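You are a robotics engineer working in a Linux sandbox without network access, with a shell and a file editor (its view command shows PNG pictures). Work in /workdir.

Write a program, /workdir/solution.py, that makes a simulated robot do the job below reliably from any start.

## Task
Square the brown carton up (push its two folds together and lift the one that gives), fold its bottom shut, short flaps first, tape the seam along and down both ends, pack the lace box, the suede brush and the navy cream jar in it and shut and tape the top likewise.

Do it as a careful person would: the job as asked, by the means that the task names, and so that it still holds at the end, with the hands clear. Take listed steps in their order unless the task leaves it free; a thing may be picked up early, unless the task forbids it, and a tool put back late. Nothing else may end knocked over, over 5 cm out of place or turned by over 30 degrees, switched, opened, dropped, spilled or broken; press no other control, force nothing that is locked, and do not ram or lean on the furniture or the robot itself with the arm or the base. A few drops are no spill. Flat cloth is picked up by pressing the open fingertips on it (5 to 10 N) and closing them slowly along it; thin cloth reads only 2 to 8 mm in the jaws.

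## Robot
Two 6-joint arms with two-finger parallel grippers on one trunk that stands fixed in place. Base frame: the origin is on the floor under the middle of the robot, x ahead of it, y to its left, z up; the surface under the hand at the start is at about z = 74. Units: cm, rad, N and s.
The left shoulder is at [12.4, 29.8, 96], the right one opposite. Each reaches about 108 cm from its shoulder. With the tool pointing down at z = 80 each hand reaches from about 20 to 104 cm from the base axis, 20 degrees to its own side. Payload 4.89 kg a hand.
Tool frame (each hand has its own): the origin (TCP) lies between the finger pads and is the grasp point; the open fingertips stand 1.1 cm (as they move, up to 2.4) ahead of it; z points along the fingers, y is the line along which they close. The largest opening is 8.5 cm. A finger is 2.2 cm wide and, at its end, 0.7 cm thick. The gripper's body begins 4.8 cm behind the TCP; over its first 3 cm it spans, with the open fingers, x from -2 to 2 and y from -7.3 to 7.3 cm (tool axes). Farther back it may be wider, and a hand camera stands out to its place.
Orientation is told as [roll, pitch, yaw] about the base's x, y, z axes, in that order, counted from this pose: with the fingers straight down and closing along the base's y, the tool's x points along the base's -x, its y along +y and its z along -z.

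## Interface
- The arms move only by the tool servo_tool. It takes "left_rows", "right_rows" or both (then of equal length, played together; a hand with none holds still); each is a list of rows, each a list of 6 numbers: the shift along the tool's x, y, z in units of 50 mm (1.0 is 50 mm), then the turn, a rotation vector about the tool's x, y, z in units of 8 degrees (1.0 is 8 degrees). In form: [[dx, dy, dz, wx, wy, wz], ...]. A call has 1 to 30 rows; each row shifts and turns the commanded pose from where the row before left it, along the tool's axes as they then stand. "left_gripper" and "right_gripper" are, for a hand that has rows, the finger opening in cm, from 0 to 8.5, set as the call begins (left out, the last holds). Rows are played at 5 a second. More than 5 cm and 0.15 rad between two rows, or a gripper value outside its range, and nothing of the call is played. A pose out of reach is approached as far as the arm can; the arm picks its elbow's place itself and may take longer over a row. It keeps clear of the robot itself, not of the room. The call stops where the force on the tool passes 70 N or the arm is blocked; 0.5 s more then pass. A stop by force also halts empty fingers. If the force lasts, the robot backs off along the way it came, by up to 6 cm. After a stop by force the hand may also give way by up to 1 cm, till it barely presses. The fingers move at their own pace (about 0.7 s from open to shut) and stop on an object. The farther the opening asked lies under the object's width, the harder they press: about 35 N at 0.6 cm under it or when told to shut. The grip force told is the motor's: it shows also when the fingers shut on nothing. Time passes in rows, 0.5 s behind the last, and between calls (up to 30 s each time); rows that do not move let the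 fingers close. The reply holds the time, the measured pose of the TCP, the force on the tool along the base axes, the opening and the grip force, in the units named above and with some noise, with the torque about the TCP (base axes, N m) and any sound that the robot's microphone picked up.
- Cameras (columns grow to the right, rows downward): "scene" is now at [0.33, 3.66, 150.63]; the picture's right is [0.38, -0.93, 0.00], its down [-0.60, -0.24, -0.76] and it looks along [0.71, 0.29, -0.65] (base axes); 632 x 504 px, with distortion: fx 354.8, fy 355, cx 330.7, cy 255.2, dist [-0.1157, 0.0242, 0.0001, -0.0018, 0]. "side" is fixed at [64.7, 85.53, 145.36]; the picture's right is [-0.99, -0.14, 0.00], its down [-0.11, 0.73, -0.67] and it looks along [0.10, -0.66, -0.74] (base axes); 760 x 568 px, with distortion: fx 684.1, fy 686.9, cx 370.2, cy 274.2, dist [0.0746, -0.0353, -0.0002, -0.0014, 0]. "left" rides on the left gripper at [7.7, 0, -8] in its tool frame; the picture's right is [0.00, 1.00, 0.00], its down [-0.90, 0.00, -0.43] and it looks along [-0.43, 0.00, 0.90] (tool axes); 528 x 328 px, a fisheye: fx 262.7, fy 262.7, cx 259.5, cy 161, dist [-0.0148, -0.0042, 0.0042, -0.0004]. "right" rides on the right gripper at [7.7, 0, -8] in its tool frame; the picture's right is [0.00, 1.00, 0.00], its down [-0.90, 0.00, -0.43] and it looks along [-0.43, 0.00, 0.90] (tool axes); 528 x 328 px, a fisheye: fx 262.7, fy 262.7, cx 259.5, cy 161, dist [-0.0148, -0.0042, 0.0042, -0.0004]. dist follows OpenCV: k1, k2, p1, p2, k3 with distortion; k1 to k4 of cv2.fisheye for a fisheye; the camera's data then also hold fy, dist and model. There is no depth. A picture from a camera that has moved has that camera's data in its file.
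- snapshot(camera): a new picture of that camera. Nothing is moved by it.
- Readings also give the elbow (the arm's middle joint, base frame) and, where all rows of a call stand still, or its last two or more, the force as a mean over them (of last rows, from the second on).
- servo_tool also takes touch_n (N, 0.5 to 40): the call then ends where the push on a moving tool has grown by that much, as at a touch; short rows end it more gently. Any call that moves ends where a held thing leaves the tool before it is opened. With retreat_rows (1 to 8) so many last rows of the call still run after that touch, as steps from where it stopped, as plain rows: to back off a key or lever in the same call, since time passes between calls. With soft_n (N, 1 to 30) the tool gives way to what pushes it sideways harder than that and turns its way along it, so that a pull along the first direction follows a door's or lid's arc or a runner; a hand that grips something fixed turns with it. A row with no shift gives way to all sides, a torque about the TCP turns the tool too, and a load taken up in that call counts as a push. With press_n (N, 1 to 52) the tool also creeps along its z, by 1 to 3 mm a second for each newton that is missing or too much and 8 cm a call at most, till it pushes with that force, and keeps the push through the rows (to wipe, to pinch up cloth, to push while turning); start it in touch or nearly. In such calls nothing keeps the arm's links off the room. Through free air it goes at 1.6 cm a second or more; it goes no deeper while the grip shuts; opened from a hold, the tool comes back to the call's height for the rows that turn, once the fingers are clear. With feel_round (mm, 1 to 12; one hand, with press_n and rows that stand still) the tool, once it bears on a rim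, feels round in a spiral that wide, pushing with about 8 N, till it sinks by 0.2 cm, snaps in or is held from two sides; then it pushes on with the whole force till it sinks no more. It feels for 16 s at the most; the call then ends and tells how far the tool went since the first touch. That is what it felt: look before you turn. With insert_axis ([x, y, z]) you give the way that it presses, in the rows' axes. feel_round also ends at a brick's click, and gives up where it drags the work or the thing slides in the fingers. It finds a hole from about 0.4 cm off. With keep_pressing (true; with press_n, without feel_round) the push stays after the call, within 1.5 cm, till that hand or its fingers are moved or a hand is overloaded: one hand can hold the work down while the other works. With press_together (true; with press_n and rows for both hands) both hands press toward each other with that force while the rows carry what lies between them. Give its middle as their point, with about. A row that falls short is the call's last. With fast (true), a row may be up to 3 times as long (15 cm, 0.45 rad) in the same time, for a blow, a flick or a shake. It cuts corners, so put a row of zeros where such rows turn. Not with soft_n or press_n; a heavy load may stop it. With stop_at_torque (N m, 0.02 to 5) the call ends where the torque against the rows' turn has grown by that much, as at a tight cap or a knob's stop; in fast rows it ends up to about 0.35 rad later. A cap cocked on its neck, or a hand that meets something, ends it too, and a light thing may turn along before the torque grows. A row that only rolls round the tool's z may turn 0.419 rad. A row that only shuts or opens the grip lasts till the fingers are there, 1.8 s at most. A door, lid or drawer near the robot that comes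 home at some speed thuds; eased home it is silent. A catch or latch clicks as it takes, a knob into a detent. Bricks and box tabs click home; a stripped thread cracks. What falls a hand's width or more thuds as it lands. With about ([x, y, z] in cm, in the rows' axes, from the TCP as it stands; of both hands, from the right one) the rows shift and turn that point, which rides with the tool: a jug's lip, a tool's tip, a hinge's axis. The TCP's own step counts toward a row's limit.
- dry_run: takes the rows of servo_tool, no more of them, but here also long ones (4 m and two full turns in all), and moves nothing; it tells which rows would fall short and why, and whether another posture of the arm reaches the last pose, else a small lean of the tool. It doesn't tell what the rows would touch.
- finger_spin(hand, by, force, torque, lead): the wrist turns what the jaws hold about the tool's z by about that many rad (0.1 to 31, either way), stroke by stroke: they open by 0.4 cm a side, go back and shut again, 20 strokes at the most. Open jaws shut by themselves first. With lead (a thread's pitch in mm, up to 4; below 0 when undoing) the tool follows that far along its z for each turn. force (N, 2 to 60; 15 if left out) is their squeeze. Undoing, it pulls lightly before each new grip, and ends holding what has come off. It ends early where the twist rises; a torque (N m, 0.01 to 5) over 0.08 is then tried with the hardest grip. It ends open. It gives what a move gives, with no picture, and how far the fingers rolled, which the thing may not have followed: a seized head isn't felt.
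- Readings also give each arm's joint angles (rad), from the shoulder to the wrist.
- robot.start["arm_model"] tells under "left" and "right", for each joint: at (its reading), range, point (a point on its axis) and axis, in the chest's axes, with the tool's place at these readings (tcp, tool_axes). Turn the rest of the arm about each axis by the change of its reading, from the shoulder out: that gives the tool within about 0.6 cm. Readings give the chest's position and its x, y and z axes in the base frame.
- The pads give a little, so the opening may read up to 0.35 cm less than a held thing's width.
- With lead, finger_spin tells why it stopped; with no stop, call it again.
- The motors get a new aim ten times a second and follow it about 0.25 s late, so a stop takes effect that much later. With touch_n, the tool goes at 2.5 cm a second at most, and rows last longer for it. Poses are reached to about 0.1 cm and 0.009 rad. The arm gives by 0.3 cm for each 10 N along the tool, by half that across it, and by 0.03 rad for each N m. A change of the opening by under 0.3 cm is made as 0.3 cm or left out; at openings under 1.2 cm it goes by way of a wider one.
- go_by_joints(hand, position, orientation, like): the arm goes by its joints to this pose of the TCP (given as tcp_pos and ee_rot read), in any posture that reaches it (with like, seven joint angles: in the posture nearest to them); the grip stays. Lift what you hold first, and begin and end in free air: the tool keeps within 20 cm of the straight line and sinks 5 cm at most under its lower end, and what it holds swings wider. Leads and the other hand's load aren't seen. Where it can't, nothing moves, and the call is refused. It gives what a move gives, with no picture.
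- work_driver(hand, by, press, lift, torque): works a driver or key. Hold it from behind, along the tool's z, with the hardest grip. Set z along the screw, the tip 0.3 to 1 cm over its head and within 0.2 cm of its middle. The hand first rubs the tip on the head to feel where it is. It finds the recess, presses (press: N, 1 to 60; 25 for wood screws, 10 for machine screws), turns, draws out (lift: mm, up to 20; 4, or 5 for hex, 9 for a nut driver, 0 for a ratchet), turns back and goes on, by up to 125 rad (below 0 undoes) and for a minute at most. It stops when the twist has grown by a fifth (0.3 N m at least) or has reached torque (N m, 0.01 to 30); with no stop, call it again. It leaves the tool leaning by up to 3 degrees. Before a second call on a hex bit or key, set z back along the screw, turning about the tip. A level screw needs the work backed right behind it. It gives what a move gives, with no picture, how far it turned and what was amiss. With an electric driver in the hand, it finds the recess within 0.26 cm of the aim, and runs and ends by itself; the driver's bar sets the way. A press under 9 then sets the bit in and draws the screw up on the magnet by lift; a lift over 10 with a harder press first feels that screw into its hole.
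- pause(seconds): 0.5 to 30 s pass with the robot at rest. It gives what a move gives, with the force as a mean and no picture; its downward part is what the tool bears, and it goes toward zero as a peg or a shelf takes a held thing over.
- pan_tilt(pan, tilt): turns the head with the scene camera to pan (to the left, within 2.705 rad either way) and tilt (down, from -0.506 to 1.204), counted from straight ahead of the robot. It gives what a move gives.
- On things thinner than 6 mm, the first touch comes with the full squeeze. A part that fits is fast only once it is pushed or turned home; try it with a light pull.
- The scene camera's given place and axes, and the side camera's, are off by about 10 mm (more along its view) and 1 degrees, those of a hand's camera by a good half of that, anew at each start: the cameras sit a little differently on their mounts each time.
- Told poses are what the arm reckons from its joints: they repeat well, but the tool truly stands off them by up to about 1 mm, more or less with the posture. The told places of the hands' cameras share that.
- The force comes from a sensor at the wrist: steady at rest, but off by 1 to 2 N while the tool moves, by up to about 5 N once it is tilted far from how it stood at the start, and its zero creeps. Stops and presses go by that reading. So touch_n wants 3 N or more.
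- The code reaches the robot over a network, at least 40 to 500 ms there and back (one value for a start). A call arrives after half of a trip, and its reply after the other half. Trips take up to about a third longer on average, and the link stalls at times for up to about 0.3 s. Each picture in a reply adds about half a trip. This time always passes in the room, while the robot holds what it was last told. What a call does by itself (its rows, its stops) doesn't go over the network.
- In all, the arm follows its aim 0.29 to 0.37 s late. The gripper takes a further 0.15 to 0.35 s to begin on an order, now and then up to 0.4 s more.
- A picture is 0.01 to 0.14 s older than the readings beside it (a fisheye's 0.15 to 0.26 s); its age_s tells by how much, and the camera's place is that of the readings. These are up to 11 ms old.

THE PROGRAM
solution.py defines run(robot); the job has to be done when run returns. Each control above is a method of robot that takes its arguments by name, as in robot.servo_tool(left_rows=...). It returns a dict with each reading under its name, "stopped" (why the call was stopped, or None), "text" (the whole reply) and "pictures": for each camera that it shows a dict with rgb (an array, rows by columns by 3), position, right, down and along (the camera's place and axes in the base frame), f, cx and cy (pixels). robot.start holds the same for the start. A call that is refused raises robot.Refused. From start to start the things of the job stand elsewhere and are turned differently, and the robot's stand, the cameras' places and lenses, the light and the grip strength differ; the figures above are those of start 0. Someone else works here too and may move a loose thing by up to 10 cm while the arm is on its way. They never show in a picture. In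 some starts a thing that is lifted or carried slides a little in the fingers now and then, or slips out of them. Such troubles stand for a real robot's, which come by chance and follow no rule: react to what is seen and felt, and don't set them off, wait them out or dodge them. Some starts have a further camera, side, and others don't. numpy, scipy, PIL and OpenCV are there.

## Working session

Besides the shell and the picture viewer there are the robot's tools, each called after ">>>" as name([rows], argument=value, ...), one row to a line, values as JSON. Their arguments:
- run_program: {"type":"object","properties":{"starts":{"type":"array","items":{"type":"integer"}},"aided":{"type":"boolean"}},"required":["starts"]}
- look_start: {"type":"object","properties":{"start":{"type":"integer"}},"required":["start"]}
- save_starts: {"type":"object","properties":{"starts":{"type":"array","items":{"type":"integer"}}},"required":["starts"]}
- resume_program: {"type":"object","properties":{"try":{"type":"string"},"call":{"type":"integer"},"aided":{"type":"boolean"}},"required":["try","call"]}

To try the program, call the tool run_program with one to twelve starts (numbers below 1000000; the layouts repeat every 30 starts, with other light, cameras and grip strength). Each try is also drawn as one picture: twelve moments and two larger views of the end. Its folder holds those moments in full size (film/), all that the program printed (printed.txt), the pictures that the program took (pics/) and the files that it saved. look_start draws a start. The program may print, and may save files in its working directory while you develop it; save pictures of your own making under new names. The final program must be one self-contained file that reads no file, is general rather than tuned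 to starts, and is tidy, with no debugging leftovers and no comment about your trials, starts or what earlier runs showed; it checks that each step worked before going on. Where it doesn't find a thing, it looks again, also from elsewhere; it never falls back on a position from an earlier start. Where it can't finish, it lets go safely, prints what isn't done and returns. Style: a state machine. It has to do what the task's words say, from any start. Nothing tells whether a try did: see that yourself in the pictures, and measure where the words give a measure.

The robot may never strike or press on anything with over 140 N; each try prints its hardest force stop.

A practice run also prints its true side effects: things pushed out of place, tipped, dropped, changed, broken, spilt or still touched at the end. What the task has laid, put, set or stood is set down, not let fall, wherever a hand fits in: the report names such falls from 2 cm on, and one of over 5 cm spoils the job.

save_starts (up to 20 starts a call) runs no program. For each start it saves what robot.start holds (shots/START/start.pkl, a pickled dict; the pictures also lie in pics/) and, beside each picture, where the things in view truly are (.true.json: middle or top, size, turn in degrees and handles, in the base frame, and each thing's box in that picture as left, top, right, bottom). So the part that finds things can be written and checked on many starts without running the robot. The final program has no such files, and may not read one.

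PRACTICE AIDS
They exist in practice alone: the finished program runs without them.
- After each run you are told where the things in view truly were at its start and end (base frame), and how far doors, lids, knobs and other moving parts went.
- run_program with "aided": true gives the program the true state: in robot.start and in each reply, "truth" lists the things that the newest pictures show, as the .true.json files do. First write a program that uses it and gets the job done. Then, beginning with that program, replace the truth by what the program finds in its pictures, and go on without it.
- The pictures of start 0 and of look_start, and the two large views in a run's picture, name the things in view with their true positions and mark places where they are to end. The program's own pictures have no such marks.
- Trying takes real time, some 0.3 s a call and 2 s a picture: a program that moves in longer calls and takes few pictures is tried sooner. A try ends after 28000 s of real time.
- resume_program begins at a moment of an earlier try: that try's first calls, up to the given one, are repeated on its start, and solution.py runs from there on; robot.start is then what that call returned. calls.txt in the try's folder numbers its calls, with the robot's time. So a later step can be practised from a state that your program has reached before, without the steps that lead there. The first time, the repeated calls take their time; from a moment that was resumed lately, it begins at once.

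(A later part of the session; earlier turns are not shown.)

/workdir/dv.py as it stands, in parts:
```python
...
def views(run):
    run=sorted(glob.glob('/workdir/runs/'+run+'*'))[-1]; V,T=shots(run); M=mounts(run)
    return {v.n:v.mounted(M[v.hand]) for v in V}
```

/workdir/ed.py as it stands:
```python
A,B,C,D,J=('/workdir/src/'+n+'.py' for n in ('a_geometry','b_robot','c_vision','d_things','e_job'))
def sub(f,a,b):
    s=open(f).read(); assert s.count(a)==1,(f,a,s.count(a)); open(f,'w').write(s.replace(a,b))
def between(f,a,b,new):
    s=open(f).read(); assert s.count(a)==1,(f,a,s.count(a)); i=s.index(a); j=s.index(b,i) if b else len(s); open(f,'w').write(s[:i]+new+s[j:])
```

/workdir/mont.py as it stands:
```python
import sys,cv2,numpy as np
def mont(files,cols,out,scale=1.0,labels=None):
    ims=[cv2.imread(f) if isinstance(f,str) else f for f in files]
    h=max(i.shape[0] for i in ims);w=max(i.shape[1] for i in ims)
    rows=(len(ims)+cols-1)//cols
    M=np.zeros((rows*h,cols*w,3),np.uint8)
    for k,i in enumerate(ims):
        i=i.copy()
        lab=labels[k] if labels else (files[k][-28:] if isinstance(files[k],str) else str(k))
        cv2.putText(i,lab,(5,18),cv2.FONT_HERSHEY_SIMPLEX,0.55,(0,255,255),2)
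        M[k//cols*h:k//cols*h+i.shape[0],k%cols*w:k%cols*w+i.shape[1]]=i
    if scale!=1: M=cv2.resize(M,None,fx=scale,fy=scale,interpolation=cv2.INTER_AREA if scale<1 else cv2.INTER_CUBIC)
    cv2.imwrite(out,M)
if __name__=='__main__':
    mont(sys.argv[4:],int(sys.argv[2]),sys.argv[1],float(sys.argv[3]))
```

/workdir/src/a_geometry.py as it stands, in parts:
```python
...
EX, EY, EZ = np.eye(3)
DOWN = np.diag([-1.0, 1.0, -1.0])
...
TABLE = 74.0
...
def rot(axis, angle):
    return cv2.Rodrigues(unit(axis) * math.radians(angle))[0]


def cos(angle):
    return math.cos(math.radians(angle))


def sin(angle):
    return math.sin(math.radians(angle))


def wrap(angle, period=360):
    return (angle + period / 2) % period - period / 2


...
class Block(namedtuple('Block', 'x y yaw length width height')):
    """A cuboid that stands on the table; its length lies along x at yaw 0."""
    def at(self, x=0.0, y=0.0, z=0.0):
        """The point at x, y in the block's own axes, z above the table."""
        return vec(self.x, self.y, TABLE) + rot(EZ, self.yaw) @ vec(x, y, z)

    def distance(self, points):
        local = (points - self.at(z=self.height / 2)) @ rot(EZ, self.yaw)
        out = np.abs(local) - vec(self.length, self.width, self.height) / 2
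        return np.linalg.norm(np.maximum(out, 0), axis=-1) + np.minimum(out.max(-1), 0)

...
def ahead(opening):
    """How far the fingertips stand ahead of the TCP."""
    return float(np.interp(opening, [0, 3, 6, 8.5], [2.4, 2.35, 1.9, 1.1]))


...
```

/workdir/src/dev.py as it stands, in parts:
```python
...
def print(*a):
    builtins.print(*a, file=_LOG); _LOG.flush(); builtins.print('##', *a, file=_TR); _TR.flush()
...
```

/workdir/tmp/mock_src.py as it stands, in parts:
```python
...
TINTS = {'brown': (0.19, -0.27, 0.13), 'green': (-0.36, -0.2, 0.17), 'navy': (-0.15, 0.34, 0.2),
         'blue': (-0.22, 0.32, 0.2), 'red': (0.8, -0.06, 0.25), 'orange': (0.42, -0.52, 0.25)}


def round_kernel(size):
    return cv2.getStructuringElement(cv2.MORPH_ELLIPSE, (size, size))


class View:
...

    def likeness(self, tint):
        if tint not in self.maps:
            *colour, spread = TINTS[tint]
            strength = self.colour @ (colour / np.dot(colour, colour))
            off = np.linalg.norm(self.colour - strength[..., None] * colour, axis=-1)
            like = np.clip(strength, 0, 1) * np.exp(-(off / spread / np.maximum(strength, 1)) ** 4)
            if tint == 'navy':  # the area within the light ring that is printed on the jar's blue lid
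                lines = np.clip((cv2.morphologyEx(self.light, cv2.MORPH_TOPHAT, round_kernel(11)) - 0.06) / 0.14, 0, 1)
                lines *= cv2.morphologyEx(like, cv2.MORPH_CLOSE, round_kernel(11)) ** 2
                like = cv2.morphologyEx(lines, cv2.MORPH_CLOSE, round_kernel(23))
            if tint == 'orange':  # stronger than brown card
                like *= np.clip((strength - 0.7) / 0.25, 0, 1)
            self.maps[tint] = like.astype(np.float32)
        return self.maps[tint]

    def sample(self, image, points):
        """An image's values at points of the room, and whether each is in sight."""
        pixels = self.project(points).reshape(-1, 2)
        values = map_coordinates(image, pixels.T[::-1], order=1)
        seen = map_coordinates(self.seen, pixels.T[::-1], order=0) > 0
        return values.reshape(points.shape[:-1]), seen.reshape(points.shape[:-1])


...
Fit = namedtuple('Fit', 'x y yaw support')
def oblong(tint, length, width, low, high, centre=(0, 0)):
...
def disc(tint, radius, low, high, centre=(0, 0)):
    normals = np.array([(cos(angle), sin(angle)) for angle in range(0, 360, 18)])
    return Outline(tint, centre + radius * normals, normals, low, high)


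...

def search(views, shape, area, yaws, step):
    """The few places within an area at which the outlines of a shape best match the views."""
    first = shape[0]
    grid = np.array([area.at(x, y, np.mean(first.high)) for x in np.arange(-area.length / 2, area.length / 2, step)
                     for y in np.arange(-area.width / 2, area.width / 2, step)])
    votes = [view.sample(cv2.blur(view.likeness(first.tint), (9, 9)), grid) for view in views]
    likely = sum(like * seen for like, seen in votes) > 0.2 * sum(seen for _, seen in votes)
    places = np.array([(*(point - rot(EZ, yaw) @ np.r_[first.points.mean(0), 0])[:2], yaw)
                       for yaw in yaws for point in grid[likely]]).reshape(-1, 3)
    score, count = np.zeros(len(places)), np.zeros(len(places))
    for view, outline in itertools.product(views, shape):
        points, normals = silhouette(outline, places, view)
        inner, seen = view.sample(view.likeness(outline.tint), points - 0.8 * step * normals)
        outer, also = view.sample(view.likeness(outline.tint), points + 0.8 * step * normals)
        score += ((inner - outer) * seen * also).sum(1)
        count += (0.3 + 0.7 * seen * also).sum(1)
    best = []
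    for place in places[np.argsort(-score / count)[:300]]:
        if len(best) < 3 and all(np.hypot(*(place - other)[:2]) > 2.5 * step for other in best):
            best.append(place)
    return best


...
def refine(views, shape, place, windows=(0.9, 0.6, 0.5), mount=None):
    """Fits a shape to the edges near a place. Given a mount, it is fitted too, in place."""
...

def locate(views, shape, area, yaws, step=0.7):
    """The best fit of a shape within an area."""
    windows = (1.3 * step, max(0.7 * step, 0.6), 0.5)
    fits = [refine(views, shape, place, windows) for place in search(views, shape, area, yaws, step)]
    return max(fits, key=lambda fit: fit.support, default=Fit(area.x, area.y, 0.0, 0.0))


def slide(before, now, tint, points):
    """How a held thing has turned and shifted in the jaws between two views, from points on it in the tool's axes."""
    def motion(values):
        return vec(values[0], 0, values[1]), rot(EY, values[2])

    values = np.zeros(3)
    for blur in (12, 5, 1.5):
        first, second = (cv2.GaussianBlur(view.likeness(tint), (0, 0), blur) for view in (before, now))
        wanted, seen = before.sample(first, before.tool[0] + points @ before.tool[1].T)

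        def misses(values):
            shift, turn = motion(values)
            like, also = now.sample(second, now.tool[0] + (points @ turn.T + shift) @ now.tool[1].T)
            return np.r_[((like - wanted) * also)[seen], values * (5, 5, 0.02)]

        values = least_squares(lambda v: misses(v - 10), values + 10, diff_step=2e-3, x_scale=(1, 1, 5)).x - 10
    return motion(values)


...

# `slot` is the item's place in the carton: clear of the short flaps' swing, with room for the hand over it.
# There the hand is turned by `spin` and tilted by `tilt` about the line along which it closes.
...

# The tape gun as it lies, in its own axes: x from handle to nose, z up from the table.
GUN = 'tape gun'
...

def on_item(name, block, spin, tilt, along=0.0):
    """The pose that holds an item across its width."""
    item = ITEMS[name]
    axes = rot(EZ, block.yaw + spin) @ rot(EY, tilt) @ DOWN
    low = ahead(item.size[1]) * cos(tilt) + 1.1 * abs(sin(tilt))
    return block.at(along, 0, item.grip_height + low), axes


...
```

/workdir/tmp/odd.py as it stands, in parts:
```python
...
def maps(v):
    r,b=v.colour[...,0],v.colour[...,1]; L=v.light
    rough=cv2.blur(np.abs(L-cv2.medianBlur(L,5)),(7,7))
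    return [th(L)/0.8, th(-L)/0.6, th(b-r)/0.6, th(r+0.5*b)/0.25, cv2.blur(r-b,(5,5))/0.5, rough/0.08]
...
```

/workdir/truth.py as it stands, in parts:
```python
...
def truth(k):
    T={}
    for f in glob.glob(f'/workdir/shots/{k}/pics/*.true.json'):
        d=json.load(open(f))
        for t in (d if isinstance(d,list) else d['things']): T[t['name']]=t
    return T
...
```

View /workdir/tmp/m1.png

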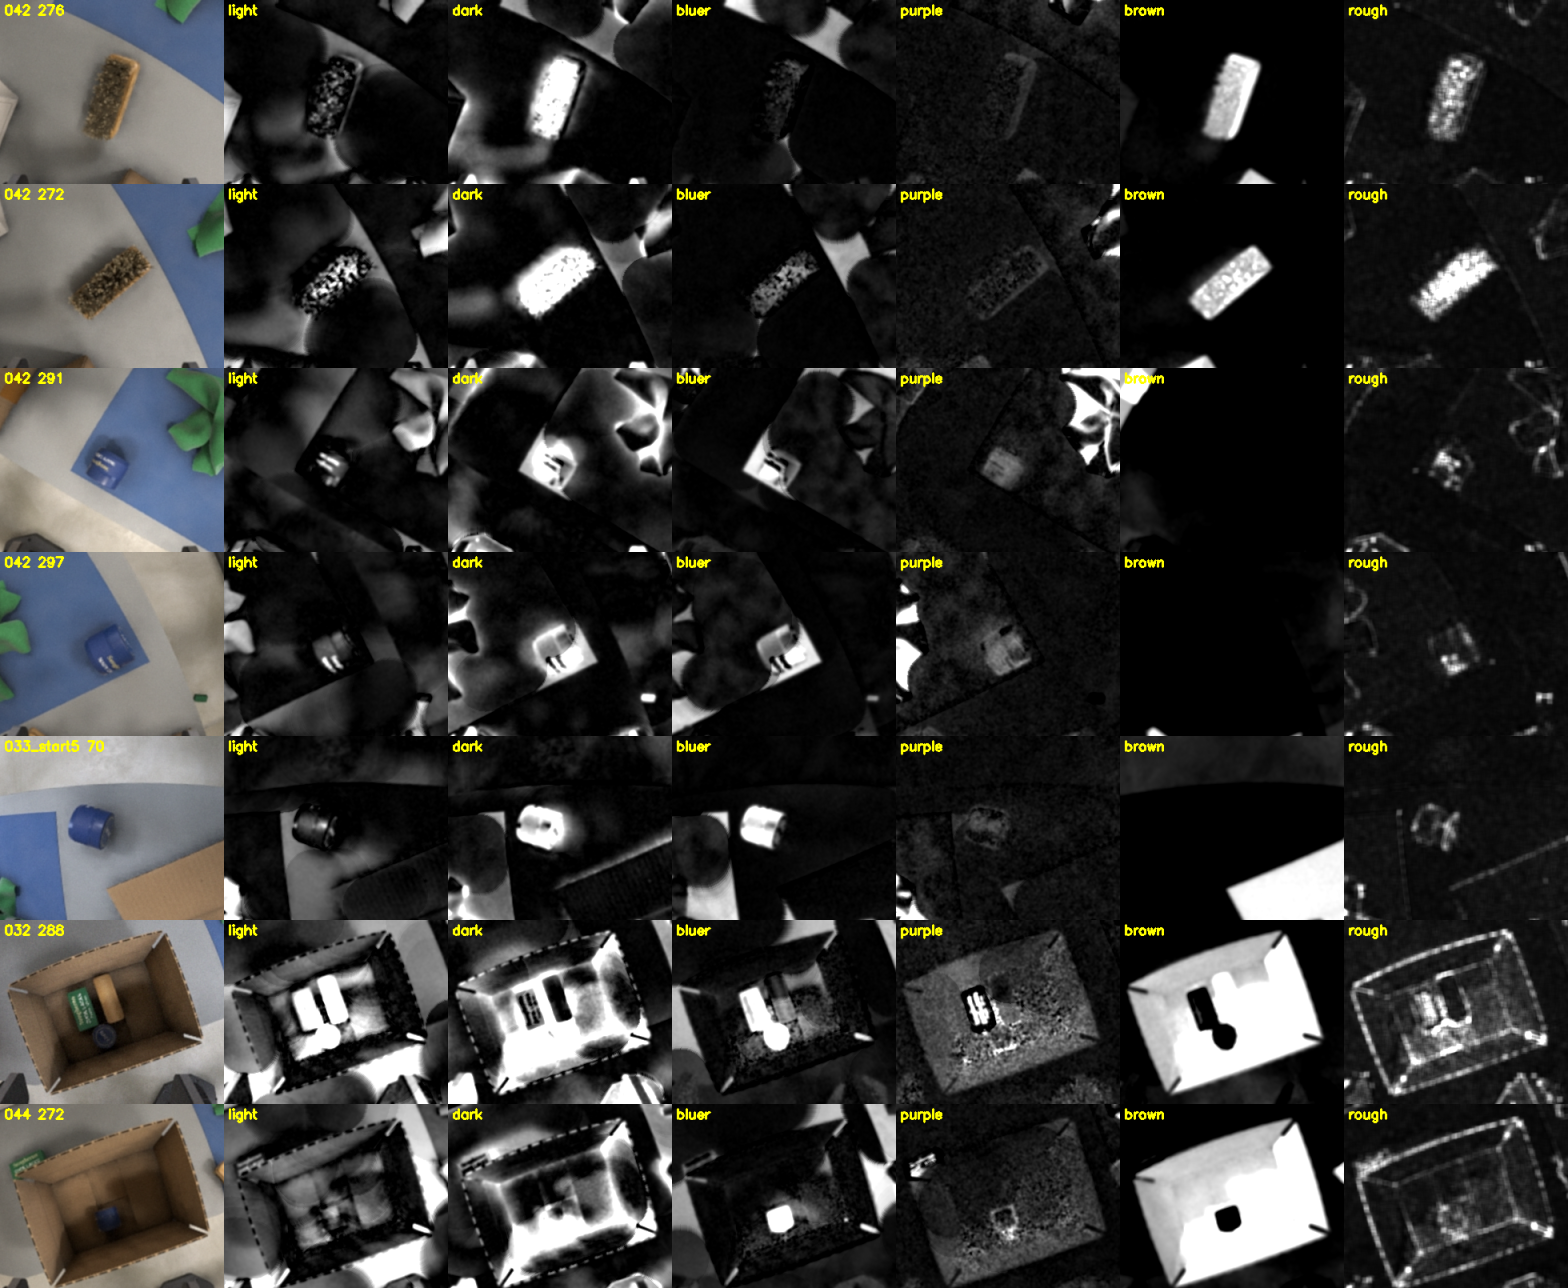

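```bash
cd /workdir; cp -r src old/src_045; cat > tmp/e1.py <<'E'
from ed import *
# ---- vision
sub(C,"""         'blue': (-0.22, 0.32, 0.2), 'red': (0.8, -0.06, 0.25), 'orange': (0.42, -0.52, 0.25)}
""","""         'blue': (-0.22, 0.32, 0.2), 'red': (0.8, -0.06, 0.25), 'orange': (0.42, -0.52, 0.25)}
# Ways in which a small thing stands out from what it lies on, as weights of log(R/G), log(B/G) and log(G).
CONTRASTS = {'browner': (2.2, -2.2, 0), 'bluer': (0, 3, 0), 'purpler': (10, 7, 0), 'lighter': (0, 0, 1.8)}
""")
between(C,"    def likeness(self, tint):","    def sample(self",'''    def tinted(self, tint):
        *colour, spread = TINTS[tint]
        strength = self.colour @ (colour / np.dot(colour, colour))
        off = np.linalg.norm(self.colour - strength[..., None] * colour, axis=-1)
        like = np.clip(strength, 0, 1) * np.exp(-(off / spread / np.maximum(strength, 1)) ** 4)
        if tint == 'navy':  # the area within the light ring that is printed on the jar's blue lid
            lines = np.clip((cv2.morphologyEx(self.light, cv2.MORPH_TOPHAT, round_kernel(11)) - 0.06) / 0.14, 0, 1)
            lines *= cv2.morphologyEx(like, cv2.MORPH_CLOSE, round_kernel(11)) ** 2
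            return cv2.morphologyEx(lines, cv2.MORPH_CLOSE, round_kernel(23))
        if tint == 'orange':  # stronger than brown card
            return like * np.clip((strength - 0.7) / 0.25, 0, 1)
        return like

    def standing_out(self, contrast):
        size = int(6 * self.focal[0] / (self.position[2] - TABLE - 3)) | 1
        level = cv2.GaussianBlur(np.dstack([self.colour, self.light]) @ np.float32(CONTRASTS[contrast]), (0, 0), 1.2)
        level = cv2.morphologyEx(level, cv2.MORPH_CLOSE, round_kernel(size // 8 | 1))
        return np.minimum(cv2.morphologyEx(level, cv2.MORPH_TOPHAT, np.ones((size, size), np.uint8)), 1.6)

    def likeness(self, tint):
        if tint not in self.maps:
            self.maps[tint] = (self.tinted if tint in TINTS else self.standing_out)(tint).astype(np.float32)
        return self.maps[tint]

''')
between(C,"def locate(views","def slide(",'''def locate(views, shape, area, yaws, step=0.7, taken=()):
    """The best fit of a shape within an area, but for the blocks that other things take up."""
    windows = (1.3 * step, max(0.7 * step, 0.6), 0.5)
    fits = [refine(views, shape, place, windows) for place in search(views, shape, area, yaws, step, taken)]
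    return max(fits, key=lambda fit: fit.support, default=Fit(area.x, area.y, 0.0, 0.0))


''')
sub(C,"def search(views, shape, area, yaws, step):","def search(views, shape, area, yaws, step, taken):")
sub(C,"""    places = np.array([(*(point - rot""","""    for block in taken:
        likely &= block._replace(height=50).distance(grid) > 1
    places = np.array([(*(point - rot""")
# ---- things
between(D,"# `slot` is the item's","# The tape gun as it lies",'''def lying_jar(contrast):
    outline = oblong(contrast, 4.8, 4.2, 0.0, 4.8)
    curved = np.abs(outline.normals[:, 0]) > 0
    return Lie((4.8, 4.2, 4.8), outline._replace(low=np.where(curved, 2.4, 0.5), high=np.where(curved, 2.4, 4.3)))


# `lies` are the ways in which an item may lie and be seen; the first is the usual one on the table.
# `slot` is its place in the carton: clear of the short flaps' swing, with room for the hand over it.
# There the hand is turned by `spin` and tilted by `tilt` about the line along which it closes.
Lie = namedtuple('Lie', 'size outline')
Item = namedtuple('Item', 'lies slot spin tilt')
BOX = [Lie((8.5, width, height), oblong('green', 8.5, width, 0.0, height)) for width, height in ((4.2, 2.6), (2.6, 4.2))]
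BRUSH = [Lie((10.0, 3.6, 4.0), oblong(tint, 10.1, 3.7, low, 3.8))
         for tint, low in (('brown', 1.5), ('browner', 0.5), ('lighter', 2.0))]
JAR = [Lie((4.8, 4.8, 4.2), disc('navy', 2.05, 4.2, 4.2)), lying_jar('bluer'), lying_jar('purpler'),
       *(Lie((4.8, 4.8, 4.2), disc(contrast, 2.4, 0.3, 4.2)) for contrast in ('bluer', 'purpler'))]
ITEMS = {'lace box': Item(BOX, (2.2, 4.2), 0, 0), 'suede brush': Item(BRUSH, (2.2, -1.55), 0, 0),
         'navy cream jar': Item(JAR, (-5.1, 2.3), 162, -22)}

''')
between(D,"def on_item(",None,'''def on_item(block, spin, tilt, base):
    """The pose that holds an item which lies on something as thick as the base."""
    axes = rot(EZ, block.yaw + spin) @ rot(EY, tilt) @ DOWN
    low = ahead(block.width) * cos(tilt) + 1.1 * abs(sin(tilt))
    return block.at(z=base + min(1.3, block.height - 2.1) + low), axes
''')
E
python3 tmp/e1.py; cat > tmp/odd2.py <<'E'
exec(open('/workdir/dv.py').read())
S=[('042',range(268,279),'suede brush'),('042',range(289,300),'navy cream jar'),('033_start5',range(66,84),'navy cream jar'),('032',(272,288),'suede brush'),('032',(288,),'navy cream jar'),('032',(257,272,288),'lace box'),('044',range(260,360),'navy cream jar')]
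cache={}
for r,ns,name in S:
    V=cache.setdefault(r,None) or views(r); cache[r]=V
    for n in ns:
        if n not in V or name not in V[n].truth: continue
        v=V[n]; t=v.truth[name]; c=t['centre']; out=[]; t0=time.time()
        taken=[Block(*o['centre'][:2],o['yaw'],*ITEMS[k].lies[0].size) for k,o in v.truth.items() if k in ITEMS and k!=name]
        for lie in ITEMS[name].lies:
            f=locate([v],[lie.outline],Block(c[0]+2,c[1]-1,0,26,26,0),range(0,180 if lie.size[0]>lie.size[1] else 1,12),taken=taken)
            out.append('%s %.2f d%.1f y%.0f'%(lie.outline.tint[:6],f.support,math.dist(f[:2],c[:2]),wrap(f.yaw-t['yaw'],180)))
        print(r,n,name[-3:],'z%.1f'%(c[2]-74),'cam%.0f/%.0f'%(v.position[2]-74,math.dist(v.position[:2],c[:2])),' | '.join(out),'%.1fs'%(time.time()-t0))
E
python3 tmp/odd2.py
```

```text
042 270 ush z2.0 cam31/16 brown 0.79 d0.5 y-1 | browne 0.50 d0.2 y-1 | lighte 0.50 d7.8 y-29 0.5s
042 272 ush z2.0 cam27/1 brown 0.79 d0.3 y-0 | browne 0.83 d0.3 y-0 | lighte 0.00 d14.1 y-22 0.5s
042 274 ush z2.0 cam27/4 brown 0.83 d0.4 y-0 | browne 0.83 d0.3 y-0 | lighte 0.00 d12.6 y-23 0.6s
042 276 ush z2.0 cam25/9 brown 0.92 d0.4 y-1 | browne 0.71 d0.1 y0 | lighte 0.00 d13.2 y-60 0.6s
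042 278 ush z2.0 cam28/20 brown 0.90 d0.5 y-2 | browne 0.68 d0.5 y-5 | lighte 0.00 d5.5 y-21 0.5s
042 291 jar z2.6 cam32/1 navy 0.65 d1.0 y88 | bluer 0.62 d14.4 y73 | purple 1.00 d0.1 y-2 | bluer 0.60 d2.1 y90 | purple 0.95 d0.1 y73 0.7s
042 293 jar z2.6 cam27/1 navy 0.45 d1.0 y-90 | bluer 0.73 d14.2 y73 | purple 1.00 d0.0 y-2 | bluer 0.50 d13.2 y90 | purple 1.00 d0.1 y-78 0.6s
042 295 jar z2.6 cam26/9 navy 0.60 d1.0 y-75 | bluer 0.50 d14.6 y15 | purple 1.00 d0.1 y1 | bluer 0.40 d14.5 y81 | purple 0.95 d0.1 y90 0.7s
042 297 jar z2.6 cam26/9 navy 0.00 d2.3 y-73 | bluer 0.56 d13.8 y78 | purple 0.75 d0.3 y-9 | bluer 0.45 d0.9 y-37 | purple 0.65 d0.2 y90 0.7s
033_start5 66 jar z2.4 cam38/58 navy 0.00 d2.2 y16 | bluer 0.00 d2.2 y16 | purple 0.00 d2.2 y16 | bluer 0.00 d2.2 y16 | purple 0.00 d2.2 y16 0.2s
033_start5 68 jar z2.4 cam29/3 navy 0.00 d0.6 y16 | bluer 1.00 d0.8 y-90 | purple 0.94 d0.8 y89 | bluer 0.95 d0.7 y18 | purple 0.90 d0.7 y1 0.5s
033_start5 70 jar z2.4 cam27/11 navy 0.00 d0.8 y-31 | bluer 0.75 d0.9 y4 | purple 0.88 d0.9 y2 | bluer 0.65 d0.8 y16 | purple 0.85 d0.8 y16 0.7s
033_start5 72 jar z2.4 cam27/6 navy 0.00 d1.5 y16 | bluer 1.00 d0.5 y-86 | purple 1.00 d0.6 y-1 | bluer 1.00 d0.5 y18 | purple 1.00 d0.4 y-30 0.5s
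033_start5 74 jar z2.4 cam36/7 navy 0.00 d2.5 y-10 | bluer 1.00 d0.5 y1 | purple 1.00 d0.6 y-89 | bluer 0.95 d0.5 y16 | purple 0.90 d0.5 y9 0.5s
033_start5 76 jar z2.4 cam36/25 navy 0.00 d2.2 y16 | bluer 0.00 d8.4 y72 | purple 0.00 d12.9 y-8 | bluer 0.00 d9.7 y-1 | purple 0.00 d12.6 y16 0.3s
033_start5 78 jar z2.4 cam36/40 navy 0.65 d1.7 y16 | bluer 0.00 d0.9 y-10 | purple 0.00 d0.9 y-4 | bluer 0.00 d0.8 y50 | purple 0.00 d0.4 y16 0.7s
033_start5 80 jar z2.4 cam36/56 navy 0.00 d2.2 y16 | bluer 0.00 d2.2 y16 | purple 0.00 d2.2 y16 | bluer 0.00 d2.2 y16 | purple 0.00 d2.2 y16 0.2s
033_start5 82 jar z2.4 cam29/20 navy 0.00 d0.6 y-32 | bluer 0.69 d0.6 y-85 | purple 0.75 d1.1 y-86 | bluer 0.55 d0.9 y9 | purple 0.50 d0.4 y16 0.6s
032 272 ush z2.4 cam47/2 brown 0.42 d14.6 y89 | browne 0.38 d13.4 y-58 | lighte 1.00 d0.1 y-0 1.2s
032 288 ush z2.4 cam47/3 brown 0.33 d12.8 y15 | browne 0.38 d13.2 y-59 | lighte 1.00 d0.1 y-1 1.3s
032 288 jar z2.7 cam47/5 navy 0.00 d0.1 y-19 | bluer 0.88 d0.2 y50 | purple 0.62 d1.2 y71 | bluer 1.00 d0.2 y-88 | purple 0.60 d0.6 y-40 0.8s
032 257 box z2.0 cam47/5 green 1.00 d0.2 y-0 | green 0.91 d0.6 y0 0.2s
032 272 box z2.0 cam47/6 green 1.00 d0.1 y0 | green 0.91 d0.7 y1 0.2s
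032 288 box z2.0 cam47/6 green 0.91 d0.2 y0 | green 0.91 d0.7 y1 0.2s
044 260 jar z2.8 cam29/31 navy 0.00 d2.2 y-89 | bluer 0.00 d18.9 y9 | purple 0.00 d17.2 y-29 | bluer 0.00 d17.8 y-89 | purple 0.00 d10.9 y-89 0.2s
044 263 jar z2.8 cam18/35 navy 0.00 d2.2 y-89 | bluer 0.00 d8.5 y-89 | purple 0.00 d12.6 y-89 | bluer 0.00 d8.8 y87 | purple 0.00 d12.4 y-89 0.3s
044 272 jar z2.8 cam47/4 navy 0.00 d1.1 y-89 | bluer 0.88 d0.1 y-1 | purple 0.69 d0.3 y2 | bluer 0.85 d0.3 y30 | purple 0.75 d0.4 y62 0.7s
044 274 jar z2.8 cam23/17 navy 0.00 d2.2 y-89 | bluer 0.00 d12.2 y-17 | purple 0.00 d2.2 y-89 | bluer 0.00 d14.1 y-89 | purple 0.00 d10.4 y-89 0.2s
044 276 jar z2.8 cam23/16 navy 0.00 d2.2 y-89 | bluer 0.00 d16.2 y31 | purple 0.00 d11.4 y-41 | bluer 0.00 d9.1 y-89 | purple 0.00 d11.3 y-89 0.2s
044 278 jar z2.8 cam23/17 navy 0.00 d2.2 y-89 | bluer 0.00 d12.2 y-17 | purple 0.00 d2.2 y-89 | bluer 0.00 d14.1 y-89 | purple 0.00 d13.7 y-89 0.2s
044 280 jar z2.8 cam36/25 navy 0.00 d0.6 y-89 | bluer 0.00 d1.7 y-43 | purple 0.00 d1.1 y-82 | bluer 0.00 d4.8 y26 | purple 0.00 d3.2 y-80 0.4s
044 282 jar z2.8 cam35/26 navy 0.00 d2.1 y-89 | bluer 0.00 d3.2 y43 | purple 0.00 d1.6 y-36 | bluer 0.00 d2.4 y-89 | purple 0.00 d4.3 y-89 0.4s
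044 284 jar z2.8 cam36/25 navy 0.00 d2.0 y-89 | bluer 0.00 d2.7 y87 | purple 0.58 d2.7 y-88 | bluer 0.00 d1.0 y-89 | purple 0.00 d1.0 y51 0.5s
044 286 jar z2.8 cam36/34 navy 0.00 d2.2 y-89 | bluer 0.00 d2.2 y-89 | purple 0.00 d12.4 y-29 | bluer 0.00 d2.2 y-89 | purple 0.00 d12.7 y-89 0.2s
044 288 jar z2.8 cam47/4 navy 0.00 d0.1 y-89 | bluer 0.94 d0.1 y-1 | purple 0.69 d0.2 y0 | bluer 0.90 d0.2 y69 | purple 0.65 d0.3 y60 0.8s
044 290 jar z2.8 cam23/17 navy 0.00 d2.2 y-89 | bluer 0.00 d12.2 y-17 | purple 0.00 d14.8 y-53 | bluer 0.00 d14.1 y-89 | purple 0.00 d11.4 y-89 0.2s
044 292 jar z2.8 cam23/16 navy 0.00 d2.2 y-89 | bluer 0.00 d8.9 y-89 | purple 0.00 d10.6 y-4 | bluer 0.00 d9.1 y-89 | purple 0.00 d10.3 y-89 0.2s
044 294 jar z2.8 cam23/17 navy 0.00 d2.2 y-89 | bluer 0.00 d12.2 y-17 | purple 0.00 d10.3 y-41 | bluer 0.00 d14.1 y-89 | purple 0.00 d10.4 y-89 0.2s
044 296 jar z2.8 cam36/26 navy 0.00 d3.2 y-89 | bluer 0.00 d3.8 y-29 | purple 0.00 d1.4 y55 | bluer 0.00 d2.4 y-89 | purple 0.00 d0.8 y78 0.3s
044 298 jar z2.8 cam35/26 navy 0.00 d2.2 y-89 | bluer 0.00 d2.9 y63 | purple 0.00 d2.8 y38 | bluer 0.00 d4.4 y-89 | purple 0.00 d4.3 y-89 0.3s
044 300 jar z2.8 cam36/25 navy 0.00 d1.7 y-89 | bluer 0.00 d2.7 y-86 | purple 0.50 d1.6 y4 | bluer 0.00 d1.0 y-89 | purple 0.00 d0.7 y36 0.5s
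044 302 jar z2.8 cam36/34 navy 0.00 d2.2 y-89 | bluer 0.00 d2.2 y-89 | purple 0.00 d12.3 y-17 | bluer 0.00 d2.2 y-89 | purple 0.00 d2.2 y-89 0.2s
044 304 jar z2.8 cam47/4 navy 0.00 d0.5 y-65 | bluer 0.88 d0.1 y1 | purple 0.69 d0.4 y4 | bluer 0.80 d0.3 y-90 | purple 0.70 d0.3 y62 0.7s
044 306 jar z2.8 cam23/17 navy 0.00 d2.2 y-89 | bluer 0.00 d14.1 y-89 | purple 0.00 d14.0 y-53 | bluer 0.00 d12.8 y-89 | purple 0.00 d14.3 y-89 0.2s
044 308 jar z2.8 cam23/16 navy 0.00 d2.2 y-89 | bluer 0.00 d8.9 y79 | purple 0.00 d11.4 y-77 | bluer 0.00 d8.9 y-89 | purple 0.00 d12.9 y-89 0.2s
044 310 jar z2.8 cam23/17 navy 0.00 d2.2 y-89 | bluer 0.00 d12.2 y-17 | purple 0.00 d6.8 y43 | bluer 0.00 d14.1 y-89 | purple 0.00 d7.5 y-89 0.2s
044 312 jar z2.8 cam36/25 navy 0.00 d1.8 y-89 | bluer 0.00 d5.6 y-17 | purple 0.00 d4.4 y-29 | bluer 0.00 d6.1 y31 | purple 0.00 d1.1 y-89 0.3s
044 314 jar z2.8 cam35/26 navy 0.00 d2.3 y-89 | bluer 0.00 d2.8 y65 | purple 0.00 d1.4 y11 | bluer 0.00 d2.2 y-89 | purple 0.00 d2.7 y-89 0.3s
044 316 jar z2.8 cam36/25 navy 0.00 d2.2 y-89 | bluer 0.00 d2.5 y-88 | purple 0.00 d2.4 y90 | bluer 0.00 d1.0 y-89 | purple 0.00 d1.2 y85 0.5s
044 318 jar z2.8 cam36/34 navy 0.00 d2.2 y-89 | bluer 0.00 d2.2 y-89 | purple 0.00 d12.7 y7 | bluer 0.00 d2.2 y-89 | purple 0.00 d2.2 y-89 0.2s
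044 320 jar z2.8 cam47/5 navy 0.00 d0.8 y3 | bluer 0.81 d0.2 y-0 | purple 0.50 d0.3 y-1 | bluer 0.90 d0.3 y22 | purple 0.70 d0.3 y61 0.8s
044 322 jar z2.8 cam23/17 navy 0.00 d2.2 y-89 | bluer 0.00 d12.2 y-17 | purple 0.00 d13.7 y-29 | bluer 0.00 d14.1 y-89 | purple 0.00 d2.2 y-89 0.2s
044 324 jar z2.8 cam23/16 navy 0.00 d2.2 y-89 | bluer 0.00 d8.9 y-65 | purple 0.00 d12.6 y-5 | bluer 0.00 d12.3 y-89 | purple 0.00 d12.9 y-89 0.2s
044 326 jar z2.8 cam23/17 navy 0.00 d2.2 y-89 | bluer 0.00 d14.1 y55 | purple 0.00 d14.8 y-41 | bluer 0.00 d14.1 y-89 | purple 0.00 d13.1 y-89 0.2s
044 328 jar z2.8 cam36/26 navy 0.00 d1.7 y-89 | bluer 0.00 d1.7 y55 | purple 0.00 d2.2 y5 | bluer 0.00 d2.4 y-89 | purple 0.00 d0.8 y77 0.3s
044 330 jar z2.8 cam35/26 navy 0.00 d2.2 y-89 | bluer 0.00 d2.9 y63 | purple 0.00 d2.7 y19 | bluer 0.00 d3.3 y-89 | purple 0.00 d4.3 y-89 0.3s
044 332 jar z2.8 cam36/25 navy 0.00 d1.7 y-89 | bluer 0.00 d2.8 y-90 | purple 0.00 d2.7 y-90 | bluer 0.00 d1.1 y-89 | purple 0.00 d1.3 y-38 0.5s
044 334 jar z2.8 cam36/34 navy 0.00 d2.2 y-89 | bluer 0.00 d2.2 y-89 | purple 0.00 d7.9 y43 | bluer 0.00 d2.2 y-89 | purple 0.00 d6.8 y-89 0.2s
044 336 jar z2.8 cam47/4 navy 0.00 d0.4 y-87 | bluer 0.75 d0.2 y1 | purple 0.62 d0.4 y-1 | bluer 0.90 d0.3 y21 | purple 0.60 d0.3 y62 0.7s
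044 338 jar z2.8 cam23/17 navy 0.00 d2.2 y-89 | bluer 0.00 d12.2 y-17 | purple 0.00 d2.2 y-89 | bluer 0.00 d12.8 y-89 | purple 0.00 d2.2 y-89 0.2s
044 340 jar z2.8 cam23/16 navy 0.00 d2.2 y-89 | bluer 0.00 d9.1 y67 | purple 0.00 d11.3 y-17 | bluer 0.00 d9.1 y-89 | purple 0.00 d12.6 y-89 0.2s
044 342 jar z2.8 cam23/17 navy 0.00 d2.2 y-89 | bluer 0.00 d12.2 y-17 | purple 0.00 d2.2 y-89 | bluer 0.00 d14.1 y-89 | purple 0.00 d12.0 y-89 0.2s
044 344 jar z2.8 cam36/25 navy 0.00 d1.7 y-89 | bluer 0.00 d4.6 y55 | purple 0.00 d3.6 y7 | bluer 0.00 d2.3 y-89 | purple 0.00 d4.4 y-89 0.3s
044 346 jar z2.8 cam35/26 navy 0.00 d2.2 y-89 | bluer 0.00 d3.0 y56 | purple 0.00 d1.3 y32 | bluer 0.00 d2.2 y-89 | purple 0.00 d3.7 y-89 0.3s
044 348 jar z2.8 cam36/25 navy 0.00 d3.0 y2 | bluer 0.00 d2.5 y-85 | purple 0.50 d1.3 y8 | bluer 0.00 d0.9 y-89 | purple 0.00 d0.4 y2 0.5s
044 350 jar z2.8 cam36/34 navy 0.00 d2.2 y-89 | bluer 0.00 d2.2 y-89 | purple 0.00 d11.9 y-77 | bluer 0.00 d2.2 y-89 | purple 0.00 d12.6 y-89 0.2s
```

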